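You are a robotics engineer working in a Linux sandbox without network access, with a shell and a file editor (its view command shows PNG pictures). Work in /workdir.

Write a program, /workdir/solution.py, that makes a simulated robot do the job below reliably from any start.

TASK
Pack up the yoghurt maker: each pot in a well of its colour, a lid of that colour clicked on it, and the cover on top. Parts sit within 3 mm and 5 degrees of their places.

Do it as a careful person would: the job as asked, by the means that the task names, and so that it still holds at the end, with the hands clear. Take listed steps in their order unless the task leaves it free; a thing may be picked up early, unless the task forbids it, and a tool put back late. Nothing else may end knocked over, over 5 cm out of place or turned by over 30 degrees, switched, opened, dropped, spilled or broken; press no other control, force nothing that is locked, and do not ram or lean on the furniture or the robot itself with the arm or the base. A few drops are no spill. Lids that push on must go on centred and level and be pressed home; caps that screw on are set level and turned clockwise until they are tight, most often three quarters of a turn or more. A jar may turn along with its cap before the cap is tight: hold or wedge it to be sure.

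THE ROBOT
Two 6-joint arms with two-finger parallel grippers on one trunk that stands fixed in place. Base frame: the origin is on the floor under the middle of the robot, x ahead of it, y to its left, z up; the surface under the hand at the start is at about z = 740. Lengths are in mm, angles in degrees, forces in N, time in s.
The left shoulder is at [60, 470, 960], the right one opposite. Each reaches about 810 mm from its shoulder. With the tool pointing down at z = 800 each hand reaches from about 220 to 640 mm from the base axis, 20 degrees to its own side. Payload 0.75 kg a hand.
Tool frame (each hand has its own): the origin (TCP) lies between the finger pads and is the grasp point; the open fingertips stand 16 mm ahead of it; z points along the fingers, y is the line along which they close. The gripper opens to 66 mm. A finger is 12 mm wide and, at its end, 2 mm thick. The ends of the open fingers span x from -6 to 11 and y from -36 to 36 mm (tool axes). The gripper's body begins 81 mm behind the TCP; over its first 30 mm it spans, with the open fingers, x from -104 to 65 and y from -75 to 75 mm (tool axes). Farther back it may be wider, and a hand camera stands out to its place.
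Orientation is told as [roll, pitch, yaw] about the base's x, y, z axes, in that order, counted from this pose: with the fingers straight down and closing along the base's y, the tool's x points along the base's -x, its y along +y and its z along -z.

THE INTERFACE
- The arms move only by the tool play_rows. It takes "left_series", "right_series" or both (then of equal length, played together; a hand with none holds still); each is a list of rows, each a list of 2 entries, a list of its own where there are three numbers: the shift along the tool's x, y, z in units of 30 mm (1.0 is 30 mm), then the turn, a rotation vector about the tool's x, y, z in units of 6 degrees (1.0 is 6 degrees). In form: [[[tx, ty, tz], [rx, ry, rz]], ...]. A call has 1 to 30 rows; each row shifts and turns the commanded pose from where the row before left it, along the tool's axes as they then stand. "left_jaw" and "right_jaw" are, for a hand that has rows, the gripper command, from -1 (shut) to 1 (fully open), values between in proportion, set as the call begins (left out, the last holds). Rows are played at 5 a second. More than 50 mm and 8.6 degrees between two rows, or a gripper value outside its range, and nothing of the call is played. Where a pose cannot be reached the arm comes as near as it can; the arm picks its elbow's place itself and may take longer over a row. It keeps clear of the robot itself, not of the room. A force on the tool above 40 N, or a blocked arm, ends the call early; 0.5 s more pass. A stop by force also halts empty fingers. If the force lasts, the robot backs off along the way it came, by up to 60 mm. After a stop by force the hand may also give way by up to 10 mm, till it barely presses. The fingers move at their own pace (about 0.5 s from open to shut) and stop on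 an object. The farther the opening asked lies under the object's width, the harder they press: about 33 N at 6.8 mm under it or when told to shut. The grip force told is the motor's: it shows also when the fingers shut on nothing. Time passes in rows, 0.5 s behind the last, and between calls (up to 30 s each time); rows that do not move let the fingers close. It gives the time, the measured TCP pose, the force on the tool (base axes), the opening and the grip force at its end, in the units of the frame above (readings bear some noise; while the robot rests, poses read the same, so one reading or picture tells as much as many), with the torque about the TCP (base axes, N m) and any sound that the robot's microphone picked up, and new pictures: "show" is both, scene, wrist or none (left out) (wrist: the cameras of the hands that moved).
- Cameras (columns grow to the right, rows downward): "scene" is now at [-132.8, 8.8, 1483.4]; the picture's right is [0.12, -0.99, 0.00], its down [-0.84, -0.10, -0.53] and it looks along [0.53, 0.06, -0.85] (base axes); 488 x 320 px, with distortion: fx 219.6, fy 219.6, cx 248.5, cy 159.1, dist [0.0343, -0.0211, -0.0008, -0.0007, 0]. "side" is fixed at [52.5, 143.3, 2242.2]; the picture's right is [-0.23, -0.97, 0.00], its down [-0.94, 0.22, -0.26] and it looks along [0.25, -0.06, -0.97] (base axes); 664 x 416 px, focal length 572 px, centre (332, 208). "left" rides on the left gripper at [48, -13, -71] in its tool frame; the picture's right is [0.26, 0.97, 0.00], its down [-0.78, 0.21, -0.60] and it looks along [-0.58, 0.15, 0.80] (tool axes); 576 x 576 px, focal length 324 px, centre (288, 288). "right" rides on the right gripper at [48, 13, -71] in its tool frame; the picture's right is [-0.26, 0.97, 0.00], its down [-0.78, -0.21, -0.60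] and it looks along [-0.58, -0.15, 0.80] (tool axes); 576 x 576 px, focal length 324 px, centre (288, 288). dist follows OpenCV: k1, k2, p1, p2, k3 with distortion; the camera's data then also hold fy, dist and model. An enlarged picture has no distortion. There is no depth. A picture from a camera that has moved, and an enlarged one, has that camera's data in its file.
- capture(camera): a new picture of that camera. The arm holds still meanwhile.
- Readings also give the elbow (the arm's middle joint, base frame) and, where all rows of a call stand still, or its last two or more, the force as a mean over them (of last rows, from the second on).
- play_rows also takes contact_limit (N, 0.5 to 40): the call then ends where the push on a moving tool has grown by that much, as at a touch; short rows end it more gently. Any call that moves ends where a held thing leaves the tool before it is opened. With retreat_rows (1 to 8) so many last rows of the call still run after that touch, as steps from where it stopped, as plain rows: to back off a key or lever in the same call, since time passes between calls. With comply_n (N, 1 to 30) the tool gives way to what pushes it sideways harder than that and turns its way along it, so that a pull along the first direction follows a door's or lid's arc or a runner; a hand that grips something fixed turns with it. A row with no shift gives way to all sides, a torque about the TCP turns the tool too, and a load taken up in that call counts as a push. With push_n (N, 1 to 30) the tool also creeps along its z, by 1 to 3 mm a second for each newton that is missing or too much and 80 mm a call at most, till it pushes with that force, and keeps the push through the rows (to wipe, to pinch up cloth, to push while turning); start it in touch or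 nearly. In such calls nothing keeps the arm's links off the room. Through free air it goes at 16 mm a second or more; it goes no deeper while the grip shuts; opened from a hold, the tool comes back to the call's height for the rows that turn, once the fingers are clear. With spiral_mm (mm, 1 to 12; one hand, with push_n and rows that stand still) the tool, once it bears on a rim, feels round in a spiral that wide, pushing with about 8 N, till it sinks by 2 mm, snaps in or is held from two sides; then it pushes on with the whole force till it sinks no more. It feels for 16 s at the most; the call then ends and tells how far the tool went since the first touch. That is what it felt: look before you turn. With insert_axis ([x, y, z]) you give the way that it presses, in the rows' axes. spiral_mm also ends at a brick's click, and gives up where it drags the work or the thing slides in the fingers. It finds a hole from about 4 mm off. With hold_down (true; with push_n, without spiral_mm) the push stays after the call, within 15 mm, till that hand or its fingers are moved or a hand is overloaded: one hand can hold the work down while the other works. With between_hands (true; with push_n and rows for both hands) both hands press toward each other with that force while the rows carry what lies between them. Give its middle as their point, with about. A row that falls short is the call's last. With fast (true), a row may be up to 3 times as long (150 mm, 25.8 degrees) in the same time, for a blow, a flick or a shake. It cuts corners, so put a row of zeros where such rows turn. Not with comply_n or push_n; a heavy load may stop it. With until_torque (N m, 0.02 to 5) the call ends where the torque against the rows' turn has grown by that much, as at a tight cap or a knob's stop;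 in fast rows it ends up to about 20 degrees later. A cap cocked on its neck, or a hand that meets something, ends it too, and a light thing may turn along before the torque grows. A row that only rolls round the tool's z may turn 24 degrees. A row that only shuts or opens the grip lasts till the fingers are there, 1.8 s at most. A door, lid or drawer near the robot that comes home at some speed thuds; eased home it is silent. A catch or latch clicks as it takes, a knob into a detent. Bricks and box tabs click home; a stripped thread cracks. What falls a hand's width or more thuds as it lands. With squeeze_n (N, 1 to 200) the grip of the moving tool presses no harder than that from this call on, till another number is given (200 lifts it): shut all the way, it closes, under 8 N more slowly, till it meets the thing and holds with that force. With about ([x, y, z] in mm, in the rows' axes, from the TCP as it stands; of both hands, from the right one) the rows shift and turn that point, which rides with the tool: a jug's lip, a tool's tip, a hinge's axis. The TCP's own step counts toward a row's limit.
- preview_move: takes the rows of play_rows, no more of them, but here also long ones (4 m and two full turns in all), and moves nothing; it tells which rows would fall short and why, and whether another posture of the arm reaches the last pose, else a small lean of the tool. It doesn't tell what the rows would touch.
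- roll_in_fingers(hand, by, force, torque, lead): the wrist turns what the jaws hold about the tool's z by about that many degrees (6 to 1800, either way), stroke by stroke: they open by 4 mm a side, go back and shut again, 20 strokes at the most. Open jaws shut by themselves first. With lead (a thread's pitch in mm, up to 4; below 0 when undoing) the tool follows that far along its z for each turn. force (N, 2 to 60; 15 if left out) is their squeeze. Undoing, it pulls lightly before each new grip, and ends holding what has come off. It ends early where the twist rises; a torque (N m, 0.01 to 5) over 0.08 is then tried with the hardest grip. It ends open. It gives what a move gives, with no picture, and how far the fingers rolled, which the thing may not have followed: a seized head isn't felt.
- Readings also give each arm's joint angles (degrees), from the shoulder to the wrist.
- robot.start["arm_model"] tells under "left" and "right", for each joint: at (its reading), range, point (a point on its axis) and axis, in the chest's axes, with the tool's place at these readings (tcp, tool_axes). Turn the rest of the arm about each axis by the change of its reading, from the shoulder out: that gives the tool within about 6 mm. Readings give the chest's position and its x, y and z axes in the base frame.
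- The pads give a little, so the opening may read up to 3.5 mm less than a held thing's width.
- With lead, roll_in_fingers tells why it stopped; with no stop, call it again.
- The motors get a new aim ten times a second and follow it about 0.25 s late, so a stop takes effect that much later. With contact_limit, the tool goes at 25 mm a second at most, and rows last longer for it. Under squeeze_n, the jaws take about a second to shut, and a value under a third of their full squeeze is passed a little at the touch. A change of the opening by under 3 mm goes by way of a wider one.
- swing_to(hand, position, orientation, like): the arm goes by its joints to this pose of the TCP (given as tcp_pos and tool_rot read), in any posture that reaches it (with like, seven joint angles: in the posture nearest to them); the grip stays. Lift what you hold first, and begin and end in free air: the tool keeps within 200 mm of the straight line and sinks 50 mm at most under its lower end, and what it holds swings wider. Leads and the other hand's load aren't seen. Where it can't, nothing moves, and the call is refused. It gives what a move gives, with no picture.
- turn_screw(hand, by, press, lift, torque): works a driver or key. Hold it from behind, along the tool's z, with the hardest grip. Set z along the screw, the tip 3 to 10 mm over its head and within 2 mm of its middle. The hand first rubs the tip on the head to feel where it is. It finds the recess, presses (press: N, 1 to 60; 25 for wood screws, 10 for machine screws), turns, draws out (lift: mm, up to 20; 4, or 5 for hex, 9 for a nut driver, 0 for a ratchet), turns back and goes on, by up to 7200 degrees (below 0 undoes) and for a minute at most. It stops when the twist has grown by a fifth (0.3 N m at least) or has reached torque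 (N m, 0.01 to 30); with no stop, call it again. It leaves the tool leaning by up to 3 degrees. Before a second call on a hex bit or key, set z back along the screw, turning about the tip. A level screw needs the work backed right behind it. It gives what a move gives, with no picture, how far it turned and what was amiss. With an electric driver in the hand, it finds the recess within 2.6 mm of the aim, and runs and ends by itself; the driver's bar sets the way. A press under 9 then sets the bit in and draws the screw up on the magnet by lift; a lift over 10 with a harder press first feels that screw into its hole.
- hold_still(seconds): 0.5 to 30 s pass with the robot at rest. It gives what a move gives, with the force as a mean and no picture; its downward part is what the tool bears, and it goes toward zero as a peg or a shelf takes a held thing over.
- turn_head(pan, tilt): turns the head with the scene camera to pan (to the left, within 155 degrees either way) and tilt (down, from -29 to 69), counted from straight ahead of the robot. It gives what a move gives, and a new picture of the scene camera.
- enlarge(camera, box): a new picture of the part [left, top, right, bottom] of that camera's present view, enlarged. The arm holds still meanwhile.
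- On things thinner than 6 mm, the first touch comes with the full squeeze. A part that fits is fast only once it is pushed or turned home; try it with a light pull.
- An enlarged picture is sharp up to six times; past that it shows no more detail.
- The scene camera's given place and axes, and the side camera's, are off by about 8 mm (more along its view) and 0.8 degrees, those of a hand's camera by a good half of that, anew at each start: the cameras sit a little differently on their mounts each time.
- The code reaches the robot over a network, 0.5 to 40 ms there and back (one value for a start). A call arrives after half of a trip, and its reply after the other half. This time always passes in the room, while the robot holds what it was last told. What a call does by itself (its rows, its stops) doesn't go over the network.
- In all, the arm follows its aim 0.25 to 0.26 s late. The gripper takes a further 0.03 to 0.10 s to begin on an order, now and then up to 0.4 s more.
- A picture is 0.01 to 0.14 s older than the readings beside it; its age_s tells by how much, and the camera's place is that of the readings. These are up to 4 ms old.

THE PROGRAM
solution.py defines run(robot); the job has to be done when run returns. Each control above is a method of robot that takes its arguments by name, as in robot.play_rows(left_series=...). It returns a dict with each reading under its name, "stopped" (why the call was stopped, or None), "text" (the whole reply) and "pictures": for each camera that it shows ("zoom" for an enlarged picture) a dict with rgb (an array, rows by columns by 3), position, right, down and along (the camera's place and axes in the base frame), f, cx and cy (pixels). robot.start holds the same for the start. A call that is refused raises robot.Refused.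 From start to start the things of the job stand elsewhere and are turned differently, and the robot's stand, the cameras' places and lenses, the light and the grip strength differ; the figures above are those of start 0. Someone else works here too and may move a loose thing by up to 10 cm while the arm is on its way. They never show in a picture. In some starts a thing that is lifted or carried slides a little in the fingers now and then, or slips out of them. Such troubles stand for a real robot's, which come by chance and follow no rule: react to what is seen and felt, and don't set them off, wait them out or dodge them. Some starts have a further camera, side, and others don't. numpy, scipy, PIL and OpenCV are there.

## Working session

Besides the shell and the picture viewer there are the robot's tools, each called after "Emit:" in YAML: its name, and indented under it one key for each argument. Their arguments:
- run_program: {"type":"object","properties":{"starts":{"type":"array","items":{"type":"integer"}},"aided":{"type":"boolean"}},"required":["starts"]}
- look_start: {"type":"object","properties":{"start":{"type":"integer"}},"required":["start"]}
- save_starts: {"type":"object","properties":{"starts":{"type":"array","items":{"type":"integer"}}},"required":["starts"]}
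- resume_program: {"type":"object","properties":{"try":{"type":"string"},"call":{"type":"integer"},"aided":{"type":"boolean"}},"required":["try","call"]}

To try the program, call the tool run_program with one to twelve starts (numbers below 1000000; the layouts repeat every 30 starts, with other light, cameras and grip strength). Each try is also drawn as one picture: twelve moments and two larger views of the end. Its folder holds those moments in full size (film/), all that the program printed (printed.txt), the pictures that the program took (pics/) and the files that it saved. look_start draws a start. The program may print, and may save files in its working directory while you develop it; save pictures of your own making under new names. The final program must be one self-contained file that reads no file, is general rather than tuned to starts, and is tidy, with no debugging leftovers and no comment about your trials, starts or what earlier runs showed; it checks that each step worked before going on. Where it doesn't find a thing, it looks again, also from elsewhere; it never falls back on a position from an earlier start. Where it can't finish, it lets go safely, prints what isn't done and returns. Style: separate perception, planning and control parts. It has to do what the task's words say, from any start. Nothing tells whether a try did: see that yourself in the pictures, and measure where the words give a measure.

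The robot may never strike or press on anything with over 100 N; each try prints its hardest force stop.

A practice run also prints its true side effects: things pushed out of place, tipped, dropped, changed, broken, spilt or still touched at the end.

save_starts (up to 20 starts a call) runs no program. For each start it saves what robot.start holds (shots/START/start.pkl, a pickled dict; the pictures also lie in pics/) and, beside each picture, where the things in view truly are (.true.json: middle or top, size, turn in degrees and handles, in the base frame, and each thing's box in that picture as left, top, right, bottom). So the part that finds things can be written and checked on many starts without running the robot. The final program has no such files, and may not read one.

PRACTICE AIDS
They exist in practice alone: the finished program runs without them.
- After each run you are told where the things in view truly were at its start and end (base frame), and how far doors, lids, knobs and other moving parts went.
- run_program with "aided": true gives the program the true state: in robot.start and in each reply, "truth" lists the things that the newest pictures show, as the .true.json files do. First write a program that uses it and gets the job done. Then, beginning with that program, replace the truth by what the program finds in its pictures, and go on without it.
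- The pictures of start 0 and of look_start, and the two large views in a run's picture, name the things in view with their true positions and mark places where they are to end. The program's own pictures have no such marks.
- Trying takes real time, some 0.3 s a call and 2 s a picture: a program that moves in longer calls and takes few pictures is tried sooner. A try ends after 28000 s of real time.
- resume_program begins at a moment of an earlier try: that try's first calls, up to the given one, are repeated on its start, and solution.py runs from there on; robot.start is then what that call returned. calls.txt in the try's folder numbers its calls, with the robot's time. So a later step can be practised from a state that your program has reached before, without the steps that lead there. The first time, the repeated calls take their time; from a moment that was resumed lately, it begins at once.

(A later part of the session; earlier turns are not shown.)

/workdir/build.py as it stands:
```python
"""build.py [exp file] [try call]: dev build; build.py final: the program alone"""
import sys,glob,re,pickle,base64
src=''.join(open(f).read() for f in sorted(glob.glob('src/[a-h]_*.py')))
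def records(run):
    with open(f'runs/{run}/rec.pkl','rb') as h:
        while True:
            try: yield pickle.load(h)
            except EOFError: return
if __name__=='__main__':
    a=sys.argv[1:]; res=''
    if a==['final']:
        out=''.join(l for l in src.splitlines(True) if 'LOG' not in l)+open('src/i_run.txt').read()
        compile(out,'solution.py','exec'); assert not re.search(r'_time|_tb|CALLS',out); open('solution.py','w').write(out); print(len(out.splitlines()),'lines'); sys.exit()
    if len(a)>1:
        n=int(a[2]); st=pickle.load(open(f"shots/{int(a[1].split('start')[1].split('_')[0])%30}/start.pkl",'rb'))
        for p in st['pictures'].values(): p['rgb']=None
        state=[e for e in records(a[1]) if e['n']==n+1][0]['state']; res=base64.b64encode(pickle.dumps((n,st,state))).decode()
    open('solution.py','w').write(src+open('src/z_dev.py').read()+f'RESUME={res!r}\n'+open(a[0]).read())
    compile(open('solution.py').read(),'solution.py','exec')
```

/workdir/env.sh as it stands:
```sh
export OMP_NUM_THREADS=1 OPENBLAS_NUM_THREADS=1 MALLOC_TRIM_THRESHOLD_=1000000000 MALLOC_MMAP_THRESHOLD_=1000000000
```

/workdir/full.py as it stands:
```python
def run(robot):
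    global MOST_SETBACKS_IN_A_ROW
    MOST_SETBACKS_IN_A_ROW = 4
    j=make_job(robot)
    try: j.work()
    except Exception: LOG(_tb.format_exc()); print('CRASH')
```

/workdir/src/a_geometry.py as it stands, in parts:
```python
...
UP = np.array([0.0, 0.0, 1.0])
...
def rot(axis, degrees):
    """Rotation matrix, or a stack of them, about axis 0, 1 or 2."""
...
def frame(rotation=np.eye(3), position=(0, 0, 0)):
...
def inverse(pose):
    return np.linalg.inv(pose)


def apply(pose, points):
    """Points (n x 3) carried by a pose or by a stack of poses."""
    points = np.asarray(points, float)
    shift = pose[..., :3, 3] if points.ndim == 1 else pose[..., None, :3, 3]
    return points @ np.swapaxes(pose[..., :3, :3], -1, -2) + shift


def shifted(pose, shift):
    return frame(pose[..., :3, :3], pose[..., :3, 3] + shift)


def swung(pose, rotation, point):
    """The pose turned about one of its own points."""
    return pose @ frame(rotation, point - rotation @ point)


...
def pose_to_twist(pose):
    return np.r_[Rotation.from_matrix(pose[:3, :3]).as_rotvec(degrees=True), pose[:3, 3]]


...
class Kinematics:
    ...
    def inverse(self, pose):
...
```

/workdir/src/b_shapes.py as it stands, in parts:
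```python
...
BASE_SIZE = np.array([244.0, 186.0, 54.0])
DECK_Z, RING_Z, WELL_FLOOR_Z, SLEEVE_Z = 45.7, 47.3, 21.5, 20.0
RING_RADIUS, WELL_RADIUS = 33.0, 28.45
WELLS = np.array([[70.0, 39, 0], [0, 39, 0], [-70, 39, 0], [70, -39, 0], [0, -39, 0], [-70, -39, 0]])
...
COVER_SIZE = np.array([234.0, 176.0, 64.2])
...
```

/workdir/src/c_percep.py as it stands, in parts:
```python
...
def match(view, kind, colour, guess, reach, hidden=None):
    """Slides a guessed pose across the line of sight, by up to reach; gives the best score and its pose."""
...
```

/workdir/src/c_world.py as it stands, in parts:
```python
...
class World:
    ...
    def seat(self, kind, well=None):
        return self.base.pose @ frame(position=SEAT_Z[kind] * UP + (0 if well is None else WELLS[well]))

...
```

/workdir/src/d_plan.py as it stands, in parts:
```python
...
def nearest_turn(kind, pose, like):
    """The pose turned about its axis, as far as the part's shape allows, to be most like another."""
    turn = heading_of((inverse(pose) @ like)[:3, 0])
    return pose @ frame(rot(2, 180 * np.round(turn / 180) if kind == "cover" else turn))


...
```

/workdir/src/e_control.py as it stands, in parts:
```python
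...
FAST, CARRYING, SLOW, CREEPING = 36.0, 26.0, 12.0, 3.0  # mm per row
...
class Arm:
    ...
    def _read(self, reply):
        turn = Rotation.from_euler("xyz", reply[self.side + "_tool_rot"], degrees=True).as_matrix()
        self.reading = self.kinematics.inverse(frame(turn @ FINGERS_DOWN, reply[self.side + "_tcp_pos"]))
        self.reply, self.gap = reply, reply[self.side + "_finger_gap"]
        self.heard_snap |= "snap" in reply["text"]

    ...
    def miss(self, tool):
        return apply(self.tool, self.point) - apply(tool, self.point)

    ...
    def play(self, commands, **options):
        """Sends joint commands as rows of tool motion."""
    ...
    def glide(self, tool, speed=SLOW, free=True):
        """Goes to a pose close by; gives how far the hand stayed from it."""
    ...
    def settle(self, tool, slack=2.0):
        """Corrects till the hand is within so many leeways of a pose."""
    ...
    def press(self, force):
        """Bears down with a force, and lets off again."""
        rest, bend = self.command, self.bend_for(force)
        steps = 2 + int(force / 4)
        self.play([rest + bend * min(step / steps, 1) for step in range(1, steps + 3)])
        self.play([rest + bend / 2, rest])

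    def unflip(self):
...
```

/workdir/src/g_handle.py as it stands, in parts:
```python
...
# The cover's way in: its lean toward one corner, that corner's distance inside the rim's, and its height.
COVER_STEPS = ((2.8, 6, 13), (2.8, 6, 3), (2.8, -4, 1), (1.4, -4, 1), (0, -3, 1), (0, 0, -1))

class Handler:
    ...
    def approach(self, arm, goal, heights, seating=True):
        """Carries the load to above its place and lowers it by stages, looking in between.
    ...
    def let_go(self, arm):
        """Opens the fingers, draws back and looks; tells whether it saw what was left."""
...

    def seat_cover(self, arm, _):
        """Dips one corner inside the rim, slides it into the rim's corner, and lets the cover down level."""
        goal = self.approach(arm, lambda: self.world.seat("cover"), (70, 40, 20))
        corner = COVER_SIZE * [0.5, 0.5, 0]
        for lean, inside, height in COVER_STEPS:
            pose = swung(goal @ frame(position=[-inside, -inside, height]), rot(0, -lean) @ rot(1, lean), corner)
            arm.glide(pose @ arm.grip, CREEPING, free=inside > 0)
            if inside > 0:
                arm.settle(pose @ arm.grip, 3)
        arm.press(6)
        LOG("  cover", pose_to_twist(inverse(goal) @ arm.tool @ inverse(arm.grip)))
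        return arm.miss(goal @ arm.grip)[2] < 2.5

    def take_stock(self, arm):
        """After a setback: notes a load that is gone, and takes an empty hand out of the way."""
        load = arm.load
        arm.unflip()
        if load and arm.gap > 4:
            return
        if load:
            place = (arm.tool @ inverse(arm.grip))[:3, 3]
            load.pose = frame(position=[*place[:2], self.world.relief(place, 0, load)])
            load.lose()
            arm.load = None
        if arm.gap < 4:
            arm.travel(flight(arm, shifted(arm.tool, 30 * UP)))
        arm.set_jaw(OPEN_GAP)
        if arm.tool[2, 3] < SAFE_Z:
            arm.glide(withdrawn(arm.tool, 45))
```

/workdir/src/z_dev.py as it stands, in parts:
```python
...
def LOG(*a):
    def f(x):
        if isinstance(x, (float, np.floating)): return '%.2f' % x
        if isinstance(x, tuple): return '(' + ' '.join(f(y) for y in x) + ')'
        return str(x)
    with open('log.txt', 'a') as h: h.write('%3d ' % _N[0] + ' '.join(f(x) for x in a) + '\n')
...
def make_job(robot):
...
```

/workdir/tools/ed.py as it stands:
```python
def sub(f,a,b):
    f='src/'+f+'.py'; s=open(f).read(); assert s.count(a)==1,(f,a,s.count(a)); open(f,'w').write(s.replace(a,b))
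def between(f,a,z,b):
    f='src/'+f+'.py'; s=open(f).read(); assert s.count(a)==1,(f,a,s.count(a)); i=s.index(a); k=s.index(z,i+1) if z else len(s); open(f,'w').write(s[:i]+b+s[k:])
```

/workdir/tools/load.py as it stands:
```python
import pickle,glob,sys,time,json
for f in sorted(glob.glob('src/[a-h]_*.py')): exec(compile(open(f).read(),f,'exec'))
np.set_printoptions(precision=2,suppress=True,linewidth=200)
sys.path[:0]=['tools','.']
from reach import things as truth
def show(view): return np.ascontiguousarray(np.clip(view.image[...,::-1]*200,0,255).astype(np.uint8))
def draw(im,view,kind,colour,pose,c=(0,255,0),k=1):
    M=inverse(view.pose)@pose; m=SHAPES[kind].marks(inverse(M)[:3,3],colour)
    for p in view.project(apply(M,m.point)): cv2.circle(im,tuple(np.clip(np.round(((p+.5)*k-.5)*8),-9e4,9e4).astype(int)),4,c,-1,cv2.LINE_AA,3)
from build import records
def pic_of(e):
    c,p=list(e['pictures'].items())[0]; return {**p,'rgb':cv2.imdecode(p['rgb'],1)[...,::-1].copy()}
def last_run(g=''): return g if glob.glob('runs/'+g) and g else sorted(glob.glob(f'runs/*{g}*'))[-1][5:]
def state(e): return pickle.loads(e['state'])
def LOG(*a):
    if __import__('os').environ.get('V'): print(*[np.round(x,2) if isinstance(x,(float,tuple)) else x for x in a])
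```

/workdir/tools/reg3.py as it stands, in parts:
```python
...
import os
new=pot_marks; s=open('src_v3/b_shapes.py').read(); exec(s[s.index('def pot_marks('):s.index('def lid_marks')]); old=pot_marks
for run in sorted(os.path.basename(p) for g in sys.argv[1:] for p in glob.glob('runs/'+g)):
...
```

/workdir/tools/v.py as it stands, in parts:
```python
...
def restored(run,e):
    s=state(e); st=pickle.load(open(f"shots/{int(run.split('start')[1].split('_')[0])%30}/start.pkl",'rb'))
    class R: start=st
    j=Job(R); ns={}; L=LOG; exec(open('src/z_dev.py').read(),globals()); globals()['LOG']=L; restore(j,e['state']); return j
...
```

```bash
cd /workdir && . ./env.sh && cat > /tmp/e.py <<'E'
exec(open('tools/ed.py').read())
between('g_handle','    def seat_cover(','    def take_stock(','''    def seat_cover(self, arm, _):
        """Feels how high the rim is, dips the far corner inside it, slides that home, and lets the cover down level."""
        goal = self.approach(arm, lambda: self.world.seat("cover"), (70, 40, 20))
        far = np.copysign(1, (goal[:3, 3] - arm.kinematics.shoulder) @ goal[:3, :2])

        def tool(lean, inside, height):
            pose, corner = goal @ frame(position=[*(-inside * far), height]), COVER_SIZE * [*far, 0] / 2
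            return swung(pose, rot(0, -lean * far[1]) @ rot(1, lean * far[0]), corner) @ arm.grip

        arm.settle(tool(0, 7, RIM_HEIGHT + 6), 3)
        arm.glide(tool(0, 7, RIM_HEIGHT), CREEPING, free=False)
        arm.press(6)
        felt = arm.miss(tool(0, 7, RIM_HEIGHT))[2]
        LOG("  rim", pose_to_twist(inverse(goal) @ arm.tool @ inverse(arm.grip)), far)
        if abs(felt) > 5:
            return False
        goal = shifted(goal, felt * UP)
        for lean, inside, height in COVER_STEPS:
            arm.glide(tool(lean, inside, height), CREEPING, free=inside > 0)
            if inside > 0:
                arm.settle(tool(lean, inside, height), 3)
            LOG("    step", apply(inverse(goal) @ arm.tool @ inverse(arm.grip), COVER_SIZE * [*far, 0] / 2) * [*far, 1] - COVER_SIZE * [0.5, 0.5, 0])
        arm.press(6)
        LOG("  cover", pose_to_twist(inverse(goal) @ arm.tool @ inverse(arm.grip)))
        return abs(arm.miss(tool(0, 0, 0))[2]) < RIM_HEIGHT / 4

''')
sub('g_handle','COVER_STEPS = ((2.8, 6, 13), (2.8, 6, 3), (2.8, -4, 1), (1.4, -4, 1), (0, -3, 1), (0, 0, -1))','COVER_STEPS = ((2.8, 6, 13), (2.8, 6, 3), (2.8, -4, 1), (1.4, -4, -0.5), (0, -3, -1), (0, 0, -1))')
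sub('b_shapes','RING_RADIUS, WELL_RADIUS = 33.0, 28.45','RIM_HEIGHT = BASE_SIZE[2] - DECK_Z\nRING_RADIUS, WELL_RADIUS = 33.0, 28.45')
E
python /tmp/e.py; grep -n "def swung" -A5 src/a_geometry.py; cat > sc3.py <<'E'

def run(robot):
    j=make_job(robot); w=j.world; H=j.handler; arm=[a for a in j.arms if a.load][0]
    try:
        for k in range(7):
            LOG('TRIAL',k,H.seat_cover(arm,None))
        H.let_go(arm)
    except Exception: LOG(_tb.format_exc()); print('CRASH')
E
python build.py sc3.py 035_start162 394; cat src/z_dev.py
```

```text
63:def swung(pose, rotation, point):
64-    """The pose turned about one of its own points."""
65-    return pose @ frame(rotation, point - rotation @ point)
66-
67-
68-def twist_to_pose(twist):
from itertools import islice
import pickle as _pk, time as _time, base64 as _b64, traceback as _tb
np.set_printoptions(precision=2, suppress=True, linewidth=220)
_N = [0]; _LOGF = []; _REC = []
def CALLS(): return _N[0]
def LOG(*a):
    def f(x):
        if isinstance(x, (float, np.floating)): return '%.2f' % x
        if isinstance(x, tuple): return '(' + ' '.join(f(y) for y in x) + ')'
        return str(x)
    with open('log.txt', 'a') as h: h.write('%3d ' % _N[0] + ' '.join(f(x) for x in a) + '\n')
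class _Spy:
    def __init__(s, r): s._r = r; s.start = r.start; s.Refused = r.Refused
    def __getattr__(s, k):
        fn = getattr(s._r, k)
        def call(**kw):
            _N[0] += 1; r = fn(**kw)
            e = {a: b for a, b in r.items() if a != 'pictures'}; e['n'] = _N[0]; e['call'] = k; e['kw'] = kw; e['pictures'] = {}
            for c, p in r.get('pictures', {}).items():
                e['pictures'][c] = {**p, 'rgb': cv2.imencode('.jpg', p['rgb'][..., ::-1], [cv2.IMWRITE_JPEG_QUALITY, 97, cv2.IMWRITE_JPEG_SAMPLING_FACTOR, cv2.IMWRITE_JPEG_SAMPLING_FACTOR_444])[1]}
            if _JOB: e['state'] = dump(_JOB[0])
            with open('rec.pkl', 'ab') as h: _pk.dump(e, h)
            return r
        return call
_JOB = []
def dump(j):
    w = j.world
    return _pk.dumps(dict(base=w.base and vars(w.base), things=[vars(t) for t in w.things], boards=[(p, tuple(b)) for p, b in w.boards], table=w.table, scene=j.watcher.scene_mount,
        arms=[dict(command=a.command, way=a.way, offsets=a.offsets, mount=a.mount, grip=a.grip, load=None if a.load is None else w.things.index(a.load), reading=a.reading, gap=a.gap) for a in j.arms]))
def restore(j, d):
    d = _pk.loads(d); w = j.world; T = lambda t: Thing(**{k: v for k, v in t.items() if k in Thing.__dataclass_fields__}); w.base = d['base'] and T(d['base']); w.things = [T(t) for t in d['things']]; w.boards = [(p, Box(*b)) for p, b in d['boards']]; w.table = d['table']; j.watcher.scene_mount = d['scene']
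    for a, e in zip(j.arms, d['arms']):
        vars(a).update(e); a.load = None if e['load'] is None else w.things[e['load']]
def make_job(robot):
    robot = _Spy(robot)
    if RESUME:
        n, start, state = _pk.loads(_b64.b64decode(RESUME)); _N[0] = n; robot.start = start
        start.setdefault('text', '')
        for p in start['pictures'].values(): p['rgb'] = np.zeros((2, 2, 3))
    j = Job(robot); _JOB.append(j)
    if RESUME: restore(j, state)
    return j
```

Emit:
resume_program:
  try: "035_start162"
  call: 394

```text
start 162: the program ran to its end; ended at 969 s after 165 calls; force stops 0; side effects: none; picture: runs/037_start162/film.png
truly, at the start (base frame, mm): yoghurt maker base middle [508.0, 57.0, 767.0], turned 173.0 degrees; yoghurt pot middle [539.0, -371.0, 779.0], turned -31.0 degrees; yoghurt pot middle [521.0, -232.0, 782.0], turned -134.0 degrees; yoghurt pot middle [321.0, 59.0, 774.0], turned 66.0 degrees; yoghurt pot middle [538.0, -458.0, 774.0], turned -101.0 degrees; yoghurt pot middle [660.0, -340.0, 774.0], turned -161.0 degrees; yoghurt pot middle [579.0, -142.0, 782.0], turned -87.0 degrees; clear cover middle [534.0, 286.0, 789.0], turned 174.0 degrees; pot lid middle [321.0, 175.0, 748.0], turned -10.0 degrees; pot lid middle [432.0, -301.0, 756.0], turned -14.0 degrees; pot lid middle [375.0, 611.0, 748.0], turned 176.0 degrees; pot lid middle [454.0, -102.0, 756.0], turned -76.0 degrees; pot lid middle [321.0, -93.0, 756.0], turned 52.0 degrees; pot lid middle [438.0, 458.0, 756.0], turned 168.0 degrees; parts board middle [449.0, -210.0, 744.0], turned -90.0 degrees; parts board middle [449.0, 370.0, 744.0], turned -90.0 degrees
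truly, at the end (base frame, mm): yoghurt maker base middle [508.0, 57.0, 767.0], turned 173.0 degrees; yoghurt pot middle [583.0, 87.0, 796.0], turned 1.0 degrees; yoghurt pot middle [513.0, 96.0, 796.0], turned -99.0 degrees; yoghurt pot middle [572.0, 10.0, 796.0], turned 65.0 degrees; yoghurt pot middle [443.0, 105.0, 796.0], turned 35.0 degrees; yoghurt pot middle [503.0, 19.0, 796.0], turned -130.0 degrees; yoghurt pot middle [434.0, 27.0, 796.0], turned -77.0 degrees; clear cover middle [508.0, 58.0, 828.0], turned 173.0 degrees; pot lid middle [503.0, 19.0, 830.0], turned -68.0 degrees; pot lid middle [434.0, 27.0, 830.0], turned 46.0 degrees; pot lid middle [443.0, 105.0, 830.0], turned 139.0 degrees; pot lid middle [572.0, 10.0, 830.0], turned -156.0 degrees; pot lid middle [583.0, 87.0, 830.0], turned 70.0 degrees; pot lid middle [513.0, 96.0, 830.0], turned 161.0 degrees; yoghurt maker leaflet middle [779.0, 80.0, 873.0], turned -90.0 degrees; parts board middle [449.0, -210.0, 744.0], turned -90.0 degrees
```

```bash
cd /workdir && cat runs/037*/log.txt | grep -v "look\|settled\|lids" | cut -c1-150 | head -90
```

```text
396   in hand [ 0.17  0.7  -0.04 -1.11 -0.02  1.46] (0.79 0.59) 13.70
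398   in hand [ 0.1   0.54 -0.03 -1.05 -0.03  0.24] (0.75 0.58) 13.70
406   rim [-0.09 -0.44  0.18 -7.84  8.04  8.2 ] [ 1. -1.]
410     step [-4.78 -4.93 14.54]
411     step [-6.3  -5.91  1.83]
412     step [0.6  1.17 0.08]
413     step [ 1.36  0.88 -0.22]
414     step [ 1.16  1.52 -0.45]
415     step [ 0.13  0.98 -0.24]
417   cover [-0.1   0.17 -0.21 -1.31  0.36  0.22]
417 TRIAL 0 True
419   in hand [-0.14 -0.07  0.04  0.09 -0.03  0.15] (0.79 0.64) 13.70
421   in hand [-0.02  0.33  0.05 -0.6  -0.1   0.09] (0.76 0.69) 13.70
430   rim [-0.06  0.12  0.42 -8.38  8.42  9.44] [ 1. -1.]
432     step [-6.66 -6.26 13.05]
433     step [-6.43 -5.41  2.8 ]
434     step [-0.12  1.49  2.44]
435     step [-0.13  1.07 -2.81]
436     step [ 0.61  1.33 -2.1 ]
437     step [0.54 1.08 0.48]
439   cover [-0.08 -0.07  0.19 -0.75  0.48 -1.05]
439 TRIAL 1 True
441   in hand [-0.03  1.15 -0.06 -1.6   0.01  0.2 ] (0.77 0.61) 13.70
443   in hand [-0.05  0.35 -0.08 -0.54 -0.17  0.01] (0.76 0.60) 13.70
450   rim [-0.09  0.    0.34 -8.67  8.63  8.4 ] [ 1. -1.]
452     step [-6.04 -6.31 14.71]
453     step [-5.58 -5.86  4.61]
454     step [0.63 1.3  1.65]
455     step [ 0.46  1.11 -0.35]
456     step [ 0.73  1.4  -0.35]
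457     step [ 0.58  1.32 -0.03]
459   cover [-0.02 -0.08  0.13  0.24 -0.58  0.24]
459 TRIAL 2 True
461   in hand [-0.04  1.02 -0.02 -1.04  0.04 -0.16] (0.78 0.61) 13.70
463   in hand [-0.08  0.03 -0.01  0.08 -0.12 -0.15] (0.76 0.55) 13.70
476   rim [ -0.31  -0.15   0.47 -10.04   8.72   8.7 ] [ 1. -1.]
478     step [-6.6  -5.17 14.4 ]
480     step [-7.14 -5.32  2.05]
481     step [0.09 1.34 0.7 ]
482     step [ 0.67  1.25 -1.67]
483     step [ 0.67  1.26 -1.6 ]
484     step [-0.07 -0.03 -0.39]
486   cover [ 0.1   0.14 -0.   -0.73  0.66 -0.15]
486 TRIAL 3 True
488   in hand [-0.09  0.82  0.06 -1.17 -0.06  0.15] (0.76 0.59) 13.70
490   in hand [-0.08  0.14 -0.03 -0.21 -0.17 -0.01] (0.74 0.57) 13.70
498   rim [-0.65 -0.4  -0.21 -6.13  6.52 10.18] [ 1. -1.]
501     step [-5.75 -6.16 12.62]
505     step [-6.68 -6.43  0.68]
506     step [0.17 2.11 1.22]
507     step [ 0.57  1.46 -2.24]
508     step [ 0.57  1.78 -2.15]
509     step [ 0.11  1.61 -0.63]
511   cover [-0.02 -0.11  0.15  0.27  0.22 -1.09]
511 TRIAL 4 True
513   in hand [-0.06  0.88  0.03 -1.17 -0.02  0.07] (0.78 0.55) 13.70
515   in hand [-0.04  0.12 -0.06 -0.2  -0.1   0.06] (0.77 0.57) 13.70
523   rim [-0.11  0.05  0.34 -9.66  9.74  8.42] [ 1. -1.]
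526     step [-6.62 -5.72 12.91]
527     step [-5.08 -5.94  4.14]
528     step [0.07 1.68 0.43]
529     step [ 1.11  0.41 -0.32]
530     step [ 1.18  1.06 -0.2 ]
531     step [0.75 0.91 0.27]
533   cover [-0.14 -0.14 -0.   -0.69  0.49  0.14]
533 TRIAL 5 True
535   in hand [-0.11  0.95  0.03 -1.3  -0.2   0.08] (0.76 0.53) 13.70
537   in hand [-0.09 -0.33 -0.    0.73 -0.03 -0.25] (0.75 0.62) 13.70
545   rim [-0.44 -0.24  0.16 -7.36  8.24  8.8 ] [ 1. -1.]
546     step [-6.3  -6.86 15.42]
548     step [-6.04 -6.35  3.67]
549     step [ 0.53  1.95 -0.05]
550     step [ 0.81  1.92 -0.05]
551     step [ 1.    2.01 -0.09]
552     step [0.31 1.39 0.02]
554   cover [-0.08  0.17  0.18 -0.56  0.32 -0.36]
554 TRIAL 6 True
```

```bash
cd /workdir && . ./env.sh && cat > tools/t13.py <<'E'
exec(open('tools/v.py').read().split("if __name__")[0])
import os,re,glob
for run in sorted(os.path.basename(p) for g in sys.argv[1:] for p in glob.glob('runs/'+g)):
    L=[(int(l.split()[0]),l.split()[1]) for l in open(f'runs/{run}/log.txt') if re.match(r' *\d+   (cover|rim) ',l)]
    R={e['n']:e for e in records(run) if any(last-3<e['n']<=last for last,_ in L)}; s=''
    for last,k in L:
        s+=' '+k
        for n in (last-2,last-1,last):
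            e=R[n]; j=restored(run,e); arm=[a for a in j.arms if a.load][0]; arm._read(e); P=arm.tool@inverse(arm.grip); g=nearest_turn('cover',j.world.seat('cover'),P); D=inverse(g)@P
            s+='%6.1f'%D[2,3]
        if k=='cover': print(run[:3]+run[9:],s); s=''
E
python tools/t13.py '037*'
```

```text
037162  rim  10.2   7.9   8.2 cover  -0.1  -0.1   0.1
037162  rim  10.6   9.1   9.4 cover   1.0  -0.0   0.1
037162  rim  13.5   8.2   8.4 cover   0.3   0.3   0.3
037162  rim  11.3   8.5   8.7 cover   0.2   0.0   0.3
037162  rim  11.4   9.8  10.2 cover   1.3   0.3   0.8
037162  rim  11.7   8.2   8.4 cover   0.2   0.3   0.3
037162  rim  10.2   8.1   8.8 cover   0.8   0.0   0.1
```

```bash
cd /workdir && . ./env.sh && cat > /tmp/e.py <<'E'
exec(open('tools/ed.py').read())
sub('g_handle','''        arm.glide(tool(0, 7, RIM_HEIGHT), CREEPING, free=False)
        arm.press(6)
''','''        arm.glide(tool(0, 7, RIM_HEIGHT - 3), CREEPING, free=False)
        arm.press(8)
''')
sub('g_handle','''        arm.press(6)
        LOG("  cover"''','''        arm.press(8)
        LOG("  cover"''')
E
python /tmp/e.py; python build.py sc3.py 035_start162 394
```

```text
(no output)
```

Emit:
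resume_program:
  try: "035_start162"
  call: 394

```text
start 162: the program ran to its end; ended at 976 s after 170 calls; force stops 0; side effects: none; picture: runs/038_start162/film.png
truly, at the start (base frame, mm): yoghurt maker base middle [508.0, 57.0, 767.0], turned 173.0 degrees; yoghurt pot middle [539.0, -371.0, 779.0], turned -31.0 degrees; yoghurt pot middle [521.0, -232.0, 782.0], turned -134.0 degrees; yoghurt pot middle [321.0, 59.0, 774.0], turned 66.0 degrees; yoghurt pot middle [538.0, -458.0, 774.0], turned -101.0 degrees; yoghurt pot middle [660.0, -340.0, 774.0], turned -161.0 degrees; yoghurt pot middle [579.0, -142.0, 782.0], turned -87.0 degrees; clear cover middle [534.0, 286.0, 789.0], turned 174.0 degrees; pot lid middle [321.0, 175.0, 748.0], turned -10.0 degrees; pot lid middle [432.0, -301.0, 756.0], turned -14.0 degrees; pot lid middle [375.0, 611.0, 748.0], turned 176.0 degrees; pot lid middle [454.0, -102.0, 756.0], turned -76.0 degrees; pot lid middle [321.0, -93.0, 756.0], turned 52.0 degrees; pot lid middle [438.0, 458.0, 756.0], turned 168.0 degrees; parts board middle [449.0, -210.0, 744.0], turned -90.0 degrees; parts board middle [449.0, 370.0, 744.0], turned -90.0 degrees
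truly, at the end (base frame, mm): yoghurt maker base middle [508.0, 57.0, 767.0], turned 173.0 degrees; yoghurt pot middle [583.0, 87.0, 796.0], turned 1.0 degrees; yoghurt pot middle [513.0, 96.0, 796.0], turned -99.0 degrees; yoghurt pot middle [572.0, 10.0, 796.0], turned 65.0 degrees; yoghurt pot middle [443.0, 105.0, 796.0], turned 35.0 degrees; yoghurt pot middle [503.0, 19.0, 796.0], turned -130.0 degrees; yoghurt pot middle [434.0, 27.0, 796.0], turned -77.0 degrees; clear cover middle [508.0, 58.0, 828.0], turned 173.0 degrees; pot lid middle [503.0, 19.0, 830.0], turned -68.0 degrees; pot lid middle [434.0, 27.0, 830.0], turned 46.0 degrees; pot lid middle [443.0, 105.0, 830.0], turned 139.0 degrees; pot lid middle [572.0, 10.0, 830.0], turned -156.0 degrees; pot lid middle [583.0, 87.0, 830.0], turned 70.0 degrees; pot lid middle [513.0, 96.0, 830.0], turned 161.0 degrees; yoghurt maker leaflet middle [779.0, 80.0, 873.0], turned -90.0 degrees; parts board middle [449.0, -210.0, 744.0], turned -90.0 degrees
```

```bash
cd /workdir && . ./env.sh && python tools/t13.py '038*'; grep "TRIAL\|rim\|in hand" runs/038*/log.txt | cut -c1-110
```

```text
038162  rim   9.4   7.8   8.7 cover   0.4  -0.2  -0.2
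038162  rim   9.1   8.1   8.3 cover   1.1   0.3   0.8
038162  rim  11.7   8.2   8.3 cover   0.4   0.2   0.3
038162  rim  10.6   8.2   8.4 cover   0.4   0.4   0.5
038162  rim  11.1   8.2   8.3 cover   0.6   0.4   0.5
038162  rim  11.1   8.4   8.7 cover   1.1   0.4   0.7
038162  rim  11.4   8.4   8.4 cover   1.4   0.4   0.5
396   in hand [ 0.18  0.8  -0.08 -1.36 -0.08  1.62] (0.78 0.56) 13.70
398   in hand [ 0.14  0.36  0.04 -0.63  0.13  0.01] (0.75 0.57) 13.70
408   rim [-0.41 -0.61  0.25 -6.89  7.76  8.67] [ 1. -1.]
417 TRIAL 0 True
419   in hand [-0.1   1.01  0.06 -1.65 -0.1   0.52] (0.78 0.59) 13.70
421   in hand [-0.09  0.18  0.01 -0.25 -0.14 -0.08] (0.77 0.67) 13.70
432   rim [ 0.19  0.04  0.11 -7.39  9.18  8.29] [ 1. -1.]
443 TRIAL 1 True
445   in hand [-0.05  1.03  0.01 -1.33 -0.02  0.15] (0.80 0.57) 13.70
447   in hand [-0.09  0.2  -0.01 -0.23 -0.15 -0.08] (0.78 0.57) 13.70
457   rim [ 0.18 -0.15  0.18 -6.    8.51  8.32] [ 1. -1.]
467 TRIAL 2 True
469   in hand [-0.07  0.97 -0.04 -1.09 -0.01 -0.06] (0.78 0.59) 13.70
471   in hand [-0.07  0.25 -0.01 -0.46 -0.17  0.14] (0.77 0.60) 13.70
479   rim [-0.09 -0.25 -0.01 -5.37  8.22  8.42] [ 1. -1.]
491 TRIAL 3 True
493   in hand [-0.01  1.01  0.   -1.01  0.03 -0.21] (0.78 0.54) 13.70
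495   in hand [-0.1   0.17  0.02 -0.33 -0.18  0.07] (0.74 0.61) 13.70
505   rim [ 0.05 -0.28  0.32 -5.37  6.69  8.25] [ 1. -1.]
514 TRIAL 4 True
516   in hand [-0.07  1.13 -0.01 -1.55  0.    0.1 ] (0.79 0.53) 13.70
518   in hand [-0.03  0.4  -0.07 -0.73 -0.14  0.21] (0.76 0.56) 13.70
524   rim [-0.1  -0.39  0.3  -9.   10.55  8.71] [ 1. -1.]
535 TRIAL 5 True
537   in hand [-0.1  -0.27 -0.01  1.56  0.32 -0.98] (0.80 0.53) 13.70
539   in hand [-0.1   1.48 -0.11 -3.16 -0.56  1.05] (0.73 0.59) 13.70
549   rim [-0.28 -0.7   0.09 -4.98  7.45  8.37] [ 1. -1.]
559 TRIAL 6 True
```

```bash
cd /workdir && . ./env.sh && cat > /tmp/e.py <<'E'
exec(open('tools/ed.py').read())
sub('g_handle','''        arm.press(8)
        felt = arm.miss(tool(0, 7, RIM_HEIGHT))[2]
        LOG("  rim", pose_to_twist(inverse(goal) @ arm.tool @ inverse(arm.grip)), far)
        if abs(felt) > 5:
            return False
        goal = shifted(goal, felt * UP)
''','''        deck = arm.press(8) - RIM_HEIGHT
        LOG("  rim", pose_to_twist(inverse(goal) @ arm.tool @ inverse(arm.grip)), deck - goal[2, 3])
        if abs(deck - goal[2, 3]) > 5:
            return False
        goal = shifted(goal, (deck - goal[2, 3]) * UP)
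''')
sub('g_handle','''        arm.press(8)
        LOG("  cover", pose_to_twist(inverse(goal) @ arm.tool @ inverse(arm.grip)))
        return abs(arm.miss(tool(0, 0, 0))[2]) < RIM_HEIGHT / 4
''','''        height = arm.press(8) - deck
        LOG("  cover", pose_to_twist(inverse(goal) @ arm.tool @ inverse(arm.grip)), height)
        return abs(height) < RIM_HEIGHT / 4
''')
sub('e_control','''        """Bears down with a force, and lets off again."""''','''        """Bears down with a force and lets off again; gives the height that the hand's point came down to."""''')
sub('e_control','''        self.play([rest + bend / 2, rest])
''','''        height = apply(self.tool, self.point)[2]
        self.play([rest + bend / 2, rest])
        return height
''')
E
python /tmp/e.py; awk '$1>=385 && $1<=420' runs/035_start164/log.txt | cut -c1-150; python build.py full.py 035_start164 398
```

```text
385   in hand [ 0.11 -0.08 -0.    0.23  0.06  0.82] (0.80 0.70) 55.80
385   look 0.1s 1 base [ 0.4 -0.7  0.7]
387   in hand [ 0.07 -0.64  0.    0.27  0.12 -0.12] (0.80 0.85) 55.80
387   look 0.2s 1 base [-0.3 -0.3  0.1]
390   settled 2 [ 0.64 -0.17  0.86]
391   enter [-1.15  0.57  0.82]
393   pressed 14 [-0.98  1.13 -0.09] True
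398   look 0.2s 2 yellow lid [ 0.4  0.9 -0.1]
398   left [ 0.   -0.   44.13  1.2   0.2   0.  ] True
398 MOVE right red lid None ([ 380. -120.  748.] 0.00) 9.88 -20.00
401   look 0.1s 1 red lid [0.8 1.1 2.2]
401 MOVE right red lid None ([320.  60. 740.] 0.00) 9.09 15.00
403   look 0.1s 1 red lid [ 0.9 -1.3 -1.7] tilt 17
403 MOVE right red lid None ([ 380. -120.  748.] 0.00) 9.84 -20.00
405   look 0.1s 1 red lid [-0.6  1.2  1.8]
405 MOVE right red lid None ([320.  60. 740.] 0.00) 9.09 15.00
407   look 0.1s 1 red lid [ 0.5 -1.1 -2. ] tilt 16
407 MOVE right red lid None ([ 380. -120.  748.] 0.00) 9.84 -20.00
409   look 0.1s 1 red lid [-0.8  1.   1.7]
409 MOVE right red lid None ([320.  60. 740.] 0.00) 9.11 15.00
411   look 0.1s 1 red lid [ 0.6 -1.1 -1.6] tilt 16
411 MOVE right red lid None ([ 380. -120.  748.] 0.00) 9.84 -20.00
413   look 0.1s 1 red lid [-0.4  1.   1.8]
413 MOVE right red lid None ([320.  60. 740.] 0.00) 9.10 15.00
415   look 0.1s 1 red lid [ 0.5 -1.  -1.9] tilt 17
415 MOVE right red lid None ([ 380. -120.  748.] 0.00) 9.84 -20.00
417   look 0.1s 1 red lid [-0.7  1.2  2.1]
417 MOVE right red lid None ([320.  60. 740.] 0.00) 9.10 15.00
419   look 0.1s 1 red lid [ 0.7 -1.2 -1.9] tilt 17
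419 MOVE right red lid None ([ 380. -120.  748.] 0.00) 9.85 -20.00
```

Emit:
resume_program:
  try: "035_start164"
  call: 398

```text
start 164: the program ran to its end; ended at 999 s after 130 calls; force stops 0; side effects: none; picture: runs/039_start164/film.png
truly, at the start (base frame, mm): yoghurt maker base middle [469.0, 80.0, 767.0], turned -90.0 degrees; yoghurt pot middle [534.0, -105.0, 782.0], turned 155.0 degrees; yoghurt pot middle [621.0, 71.0, 774.0], turned 161.0 degrees; yoghurt pot middle [579.0, -197.0, 782.0], turned -2.0 degrees; yoghurt pot middle [467.0, -220.0, 782.0], turned -160.0 degrees; yoghurt pot middle [621.0, -101.0, 774.0], turned 116.0 degrees; yoghurt pot middle [322.0, -5.0, 774.0], turned 77.0 degrees; clear cover middle [566.0, 437.0, 788.0], turned 82.0 degrees; pot lid middle [347.0, 374.0, 756.0], turned -93.0 degrees; pot lid middle [317.0, 93.0, 748.0], turned 36.0 degrees; pot lid middle [364.0, 504.0, 756.0], turned 178.0 degrees; pot lid middle [653.0, -469.0, 748.0], turned 74.0 degrees; pot lid middle [390.0, -352.0, 756.0], turned 20.0 degrees; pot lid middle [628.0, 152.0, 748.0], turned -96.0 degrees; parts board middle [449.0, -210.0, 744.0], turned -90.0 degrees; parts board middle [452.0, 369.0, 744.0], turned -93.0 degrees
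truly, at the end (base frame, mm): yoghurt maker base middle [469.0, 80.0, 767.0], turned -90.0 degrees; yoghurt pot middle [508.0, 80.0, 796.0], turned -87.0 degrees; yoghurt pot middle [430.0, 79.0, 796.0], turned 150.0 degrees; yoghurt pot middle [508.0, 151.0, 796.0], turned 18.0 degrees; yoghurt pot middle [430.0, 11.0, 796.0], turned -138.0 degrees; yoghurt pot middle [431.0, 149.0, 796.0], turned 124.0 degrees; yoghurt pot middle [508.0, 9.0, 796.0], turned 82.0 degrees; clear cover middle [468.0, 81.0, 828.0], turned -90.0 degrees; pot lid middle [508.0, 80.0, 830.0], turned -1.0 degrees; pot lid middle [508.0, 9.0, 830.0], turned 16.0 degrees; pot lid middle [430.0, 11.0, 830.0], turned 111.0 degrees; pot lid middle [509.0, 150.0, 831.0], turned 114.0 degrees; pot lid middle [431.0, 149.0, 830.0], turned -41.0 degrees; pot lid middle [430.0, 79.0, 830.0], turned -113.0 degrees
```

```bash
cd /workdir && cut -c1-150 runs/039*/log.txt | grep -v "in hand\|settled"
```

```text
398 MOVE right red lid None ([ 380. -120.  748.] 0.00) 9.88 -20.00
401   look 0.1s 1 red lid [0.8 0.8 2.2]
401 MOVE right red lid None ([320.  60. 740.] 0.00) 9.10 15.00
403   look 0.2s 1 red lid [ 1.  -1.  -1.7] tilt 17
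403 MOVE right red lid None ([ 380. -120.  748.] 0.00) 9.84 -20.00
405   look 0.1s 1 red lid [-0.7 -0.4  0.8] tilt 18
408   look 0.1s 1 red lid [-0.4  0.1  0.3] tilt 16
410   gap 55.80 [-0.51 -0.73 -1.04] [ 386.36 -352.3   746.43] 16.26
412   look 0.0s 0
421   look 0.1s 1 red lid [ 0.8  1.2 -0.3]
421 MOVE left red lid 5 False 4.68 25.00
424   look 0.1s 1 red lid [ 1.6 -0.2  0.1]
427   look 0.1s 1 red lid [-0.4 -0.2  0.6]
431   gap 55.40 [-0.09  1.27 -1.03] [ 383.47 -117.76  748.48] 0.00
433   look 0.1s 1 base [-0.7 -0.8 -0.6]
435   look 0.2s 1 base [ 0.3 -0.2  0. ]
441   enter [ 0.42 -0.35  1.47]
443   pressed 14 [ 0.45 -0.54 -0.25] True
448   look 0.2s 2 red lid [-0.2  0.7 -0.3]
448   left [-0.    0.   49.26  0.69  0.48  0.  ] True
450   look 1.4s 6 UNSEEN blue lid red lid [-23.1  15.2   7.8] tilt 20 yellow lid [0.3 0.8 0.2] red lid [0.1 0.7 0.2] yellow lid [0.2 0.7 0.2] blue lid
452   look 0.3s 3 blue lid [ 0.8 -0.8  0.7]
452 MOVE left red lid 1 False 6.39 -20.00
454   look 0.3s 2 red lid [-1.1  0.2 -1. ] tilt 25
457   look 0.3s 2 red lid [-0.1 -0.1  0.7] tilt 26
460   gap 56.20 [ 0.52 -0.2   2.51] [490.27  89.51 830.59] 26.33
462   look 0.2s 1 base [ 0.2 -0.6  0.3]
464   look 0.2s 1 base [0.1 0.  0. ]
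469   enter [-0.11  0.48  1.86]
471   pressed 14 [-1.14  0.28 -0.64] False
473   pressed 22 [-0.94  0.17 -0.93] False
478   look 0.2s 2 red lid [-0.6 -0.  -0.5]
484   pushed [ 0.24 -0.46  1.48] False
486   left [-0.   -0.    0.   -0.72  0.65  0.  ] True
488   look 0.4s 6 UNSEEN blue lid red lid [1.2 0.3 0. ] yellow lid [ 1.1  0.3 -0. ] red lid [1.4 0.5 0. ] yellow lid [ 1.2  0.5 -0. ] blue lid [1.4 0.
490   look 0.2s 2 blue lid [ 0.2 -0.4  0.1]
490 MOVE left cover None False 1.24 7.00
493   look 0.1s 1 cover [-2.4 -1.5 -2.5]
496   look 0.1s 1 cover [ 0.3 -0.1  0.2]
498   gap 13.90 [ 0.32 -0.85  1.42] [570.48 435.39 745.65] 0.01
501     lids [[-1.0, 0.2, -0.3]]
501   look 0.6s 0 UNSEEN base
503     lids [[-0.5, -0.1, -0.7]]
503   look 0.7s 0 UNSEEN base
512   rim [ 0.16 -0.31 -0.2  -7.82 -7.75  7.37] -0.91
514     step [-5.9  -5.22 15.67]
516     step [-5.74 -5.29  1.78]
517     step [1.71 1.29 1.64]
518     step [2.05 1.27 1.1 ]
519     step [2.25 1.53 0.96]
520     step [1.67 0.65 0.85]
522   cover [-0.24 -0.03 -0.05 -0.13 -1.19  0.49] 0.40
527   look 0.2s 1 cover [ 0.4  0.7 -0. ]
527   left [ 0.   -0.02  0.34 -0.86 -0.45 -0.44] True
528 END []
```

```bash
cd /workdir && awk '$1>=200 && $1<=398' runs/035_start164/log.txt | cut -c1-190 | grep -v "in hand\|settled\|look.* 1 base"; ls runs/035_start164 runs/039_start164
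```

```text
201   look 0.3s 3 red pot [-0.2 -0.5  0.3]
203   gap 53.00 [ 0.18 -0.43 -0.04] [323.89   1.95 740.05] 0.02
205   look 0.2s 2 base [-1.6 -0.5 -0.6]
207   look 0.2s 2 base [ 0.9  0.5 -0.5]
213   enter [ 0.42 -1.22 17.71]
214   floor [ 0.59 -1.14  0.23]
219   look 0.4s 3 red pot [-0.2  0.8 -0.9]
219   left [-0.03 -0.01 39.92  1.    0.66 -0.52] True
219 MOVE left yellow lid 0 False 3.45 20.00
221   look 0.2s 2 yellow lid [-0.  -0.1 -1.4]
224   look 0.1s 1 yellow lid [-0.2 -0.7  0.5]
227   gap 55.90 [ 0.55 -1.71 -0.65] [318.54  91.22 739.92] 0.03
229     lids []
229   look 0.0s 0 UNSEEN base
231     lids []
231   look 0.0s 0 UNSEEN base
235   enter [ 2.03 -1.72  6.04]
237   pressed 14 [-0.34  1.31 -0.92] True
242   look 0.3s 3 yellow lid [0.4 1.4 0.1]
242   left [ 0.   -0.   44.99  0.91  0.67  0.  ] True
242 MOVE left red lid 1 False 2.78 7.00
244   look 0.1s 1 red lid [-1.8 -3.1 -1.4]
247   look 0.1s 1 red lid [ 0.3 -0.7  0.2]
249   gap 55.80 [-0.1  -1.3  -0.19] [349.38 372.08 747.08] 0.02
251   look 0.3s 2 base [-0.3  0.1  0. ]
255   enter [ 4.25 -3.96  8.22]
259   pressed 14 [ 2.   -3.12  2.81] False
261   pressed 22 [ 1.68 -3.    2.71] False
266   look 0.4s 3 red lid [ 2.9 -3.4  3.4] tilt 12
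272   pushed [ 1.26 -1.4   5.71] False
274   left [-4.64 10.94 49.81  1.21  1.1   3.86] False
274 SETBACK the red lid does not sit in its place
278   look 0.5s 2
278 MOVE left red lid 1 False 3.19 15.00
280   look 0.4s 3 red lid [ 0.6 -0.2 -1. ]
283   look 0.5s 3 red lid [ 1.5 -2.3  1.9] tilt 10
283 MOVE left red lid 1 False 4.01 20.00
285   look 0.4s 3 red lid [ 0.1  0.2 -0.4] tilt 11
288   look 0.4s 3 red lid [-0.1 -0.5  0.3] tilt 11
292   gap 55.80 [-1.58  0.45 -1.02] [509.47  77.02 826.21] 10.67
299   enter [ 1.93 -1.57  6.15]
301   pressed 14 [-0.23 -0.46 -0.8 ] True
306   look 0.4s 3 red lid [-0.3  0.4 -0.1]
306   left [ 0.   -0.   59.53 -0.72  0.65 -0.  ] True
306 MOVE left blue lid 3 False 2.96 7.00
308   look 0.1s 1 blue lid [-3.5 -4.4 -0.4]
311   look 0.1s 1 blue lid [ 0.7 -0.3 -0.3]
313   gap 55.70 [0.54 0.7  0.14] [367.05 502.64 747.55] 0.03
320   enter [ 0.3  -0.17  0.11]
322   pressed 14 [-0.13 -0.19 -1.09] True
327   look 0.3s 2 blue lid [ 0.3  0.6 -0. ]
327   left [-0.   -0.   39.51 -0.32  0.7  -0.  ] True
327 MOVE right blue lid None ([320.  50. 740.] 0.00) 8.56 20.00
330   look 0.1s 1 blue lid [ 7.4 -3.6 -2.7]
333   look 0.1s 1 blue lid [-0.4  0.2  0.4]
336   gap 55.70 [1.7  0.35 0.16] [ 650.34 -472.78  737.23] 0.01
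339   look 0.0s 0
351   look 0.3s 2 blue lid [ 0.1  1.  -1.1]
351 MOVE left blue lid 2 False 2.18 15.00
354   look 0.2s 2 blue lid [ 2.  -0.9 -0.3]
357   look 0.1s 1 blue lid [-0.2 -0.6  0.4]
360   gap 55.60 [ 0.62 -1.18  0.53] [321.44  51.02 740.  ] 0.02
369   enter [-0.01 -0.89  4.86]
371   pressed 14 [-1.46  0.42 -0.75] True
376   look 0.2s 3 blue lid [ 0.4  0.4 -0.3]
376   left [-0.    0.   54.61  0.61  0.8   0.  ] True
376 MOVE left yellow lid 4 False 20.02 20.00
378   look 0.1s 1 yellow lid [-1.8  0.1  1.7]
381   look 0.1s 1 yellow lid [ 0.1 -0.4  0.7]
383   gap 55.80 [ 0.31 -1.21 -0.44] [629.89 148.28 739.36] 0.03
391   enter [-1.15  0.57  0.82]
393   pressed 14 [-0.98  1.13 -0.09] True
398   look 0.2s 2 yellow lid [ 0.4  0.9 -0.1]
398   left [ 0.   -0.   44.13  1.2   0.2   0.  ] True
398 MOVE right red lid None ([ 380. -120.  748.] 0.00) 9.88 -20.00
runs/035_start164:
calls.txt
film
film.png
log.txt
pics
printed.txt
rec.pkl
solution.py

runs/039_start164:
calls.txt
film
film.png
log.txt
pics
printed.txt
rec.pkl
solution.py
```

```bash
cd /workdir && . ./env.sh && cat tools/v2.py | head -30; python tools/v2.py 039_start164:450 039_start164:454 039_start164:462 039_start164:488; awk '$1>=448 && $1<=470' runs/039_start164/log.txt | cut -c1-260
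```

```text
"""v2.py run:n ...: pictures with the map before (magenta) and after (green)"""
exec(open('tools/v.py').read().split("if __name__")[0])
ims=[]
for a in sys.argv[1:]:
    g,n=a.split(':'); n=int(n); run=last_run(g); R={e['n']:e for e in records(run)}
    j,arm,v=scene(run,R,n); j0=restored(run,R[n]); im=show(v)
    for jj,c in ((j0,(255,0,255)),(j,(0,255,0))):
        for t in [jj.world.base,*jj.world.things]:
            if apply(inverse(v.pose),t.pose[:3,3])[2]>30 and not t.lost: draw(im,v,t.kind,t.colour,t.pose,c)
    cv2.putText(im,a,(5,20),0,.7,(255,255,0),2); ims.append(im)
while len(ims)%3 and len(ims)>3: ims.append(ims[0]*0)
cv2.imwrite('views/a.png',np.vstack([np.hstack(ims[i:i+3]) for i in range(0,len(ims),3)]))
448   look 0.2s 2 red lid [-0.2  0.7 -0.3]
448   left [-0.    0.   49.26  0.69  0.48  0.  ] True
450   look 1.4s 6 UNSEEN blue lid red lid [-23.1  15.2   7.8] tilt 20 yellow lid [0.3 0.8 0.2] red lid [0.1 0.7 0.2] yellow lid [0.2 0.7 0.2] blue lid [0.1 0.8 0.1]
452   look 0.3s 3 blue lid [ 0.8 -0.8  0.7]
452 MOVE left red lid 1 False 6.39 -20.00
454   look 0.3s 2 red lid [-1.1  0.2 -1. ] tilt 25
457   look 0.3s 2 red lid [-0.1 -0.1  0.7] tilt 26
460   gap 56.20 [ 0.52 -0.2   2.51] [490.27  89.51 830.59] 26.33
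462   in hand [ 0.    0.34 -0.    0.34  0.11  0.34] (0.85 0.95) 56.20
462   look 0.2s 1 base [ 0.2 -0.6  0.3]
464   in hand [-0.02 -0.24  0.    0.04 -0.04 -0.09] (0.85 0.97) 56.20
464   look 0.2s 1 base [0.1 0.  0. ]
468   settled 3 [ 0.14  0.63 -0.81]
469   enter [-0.11  0.48  1.86]
```

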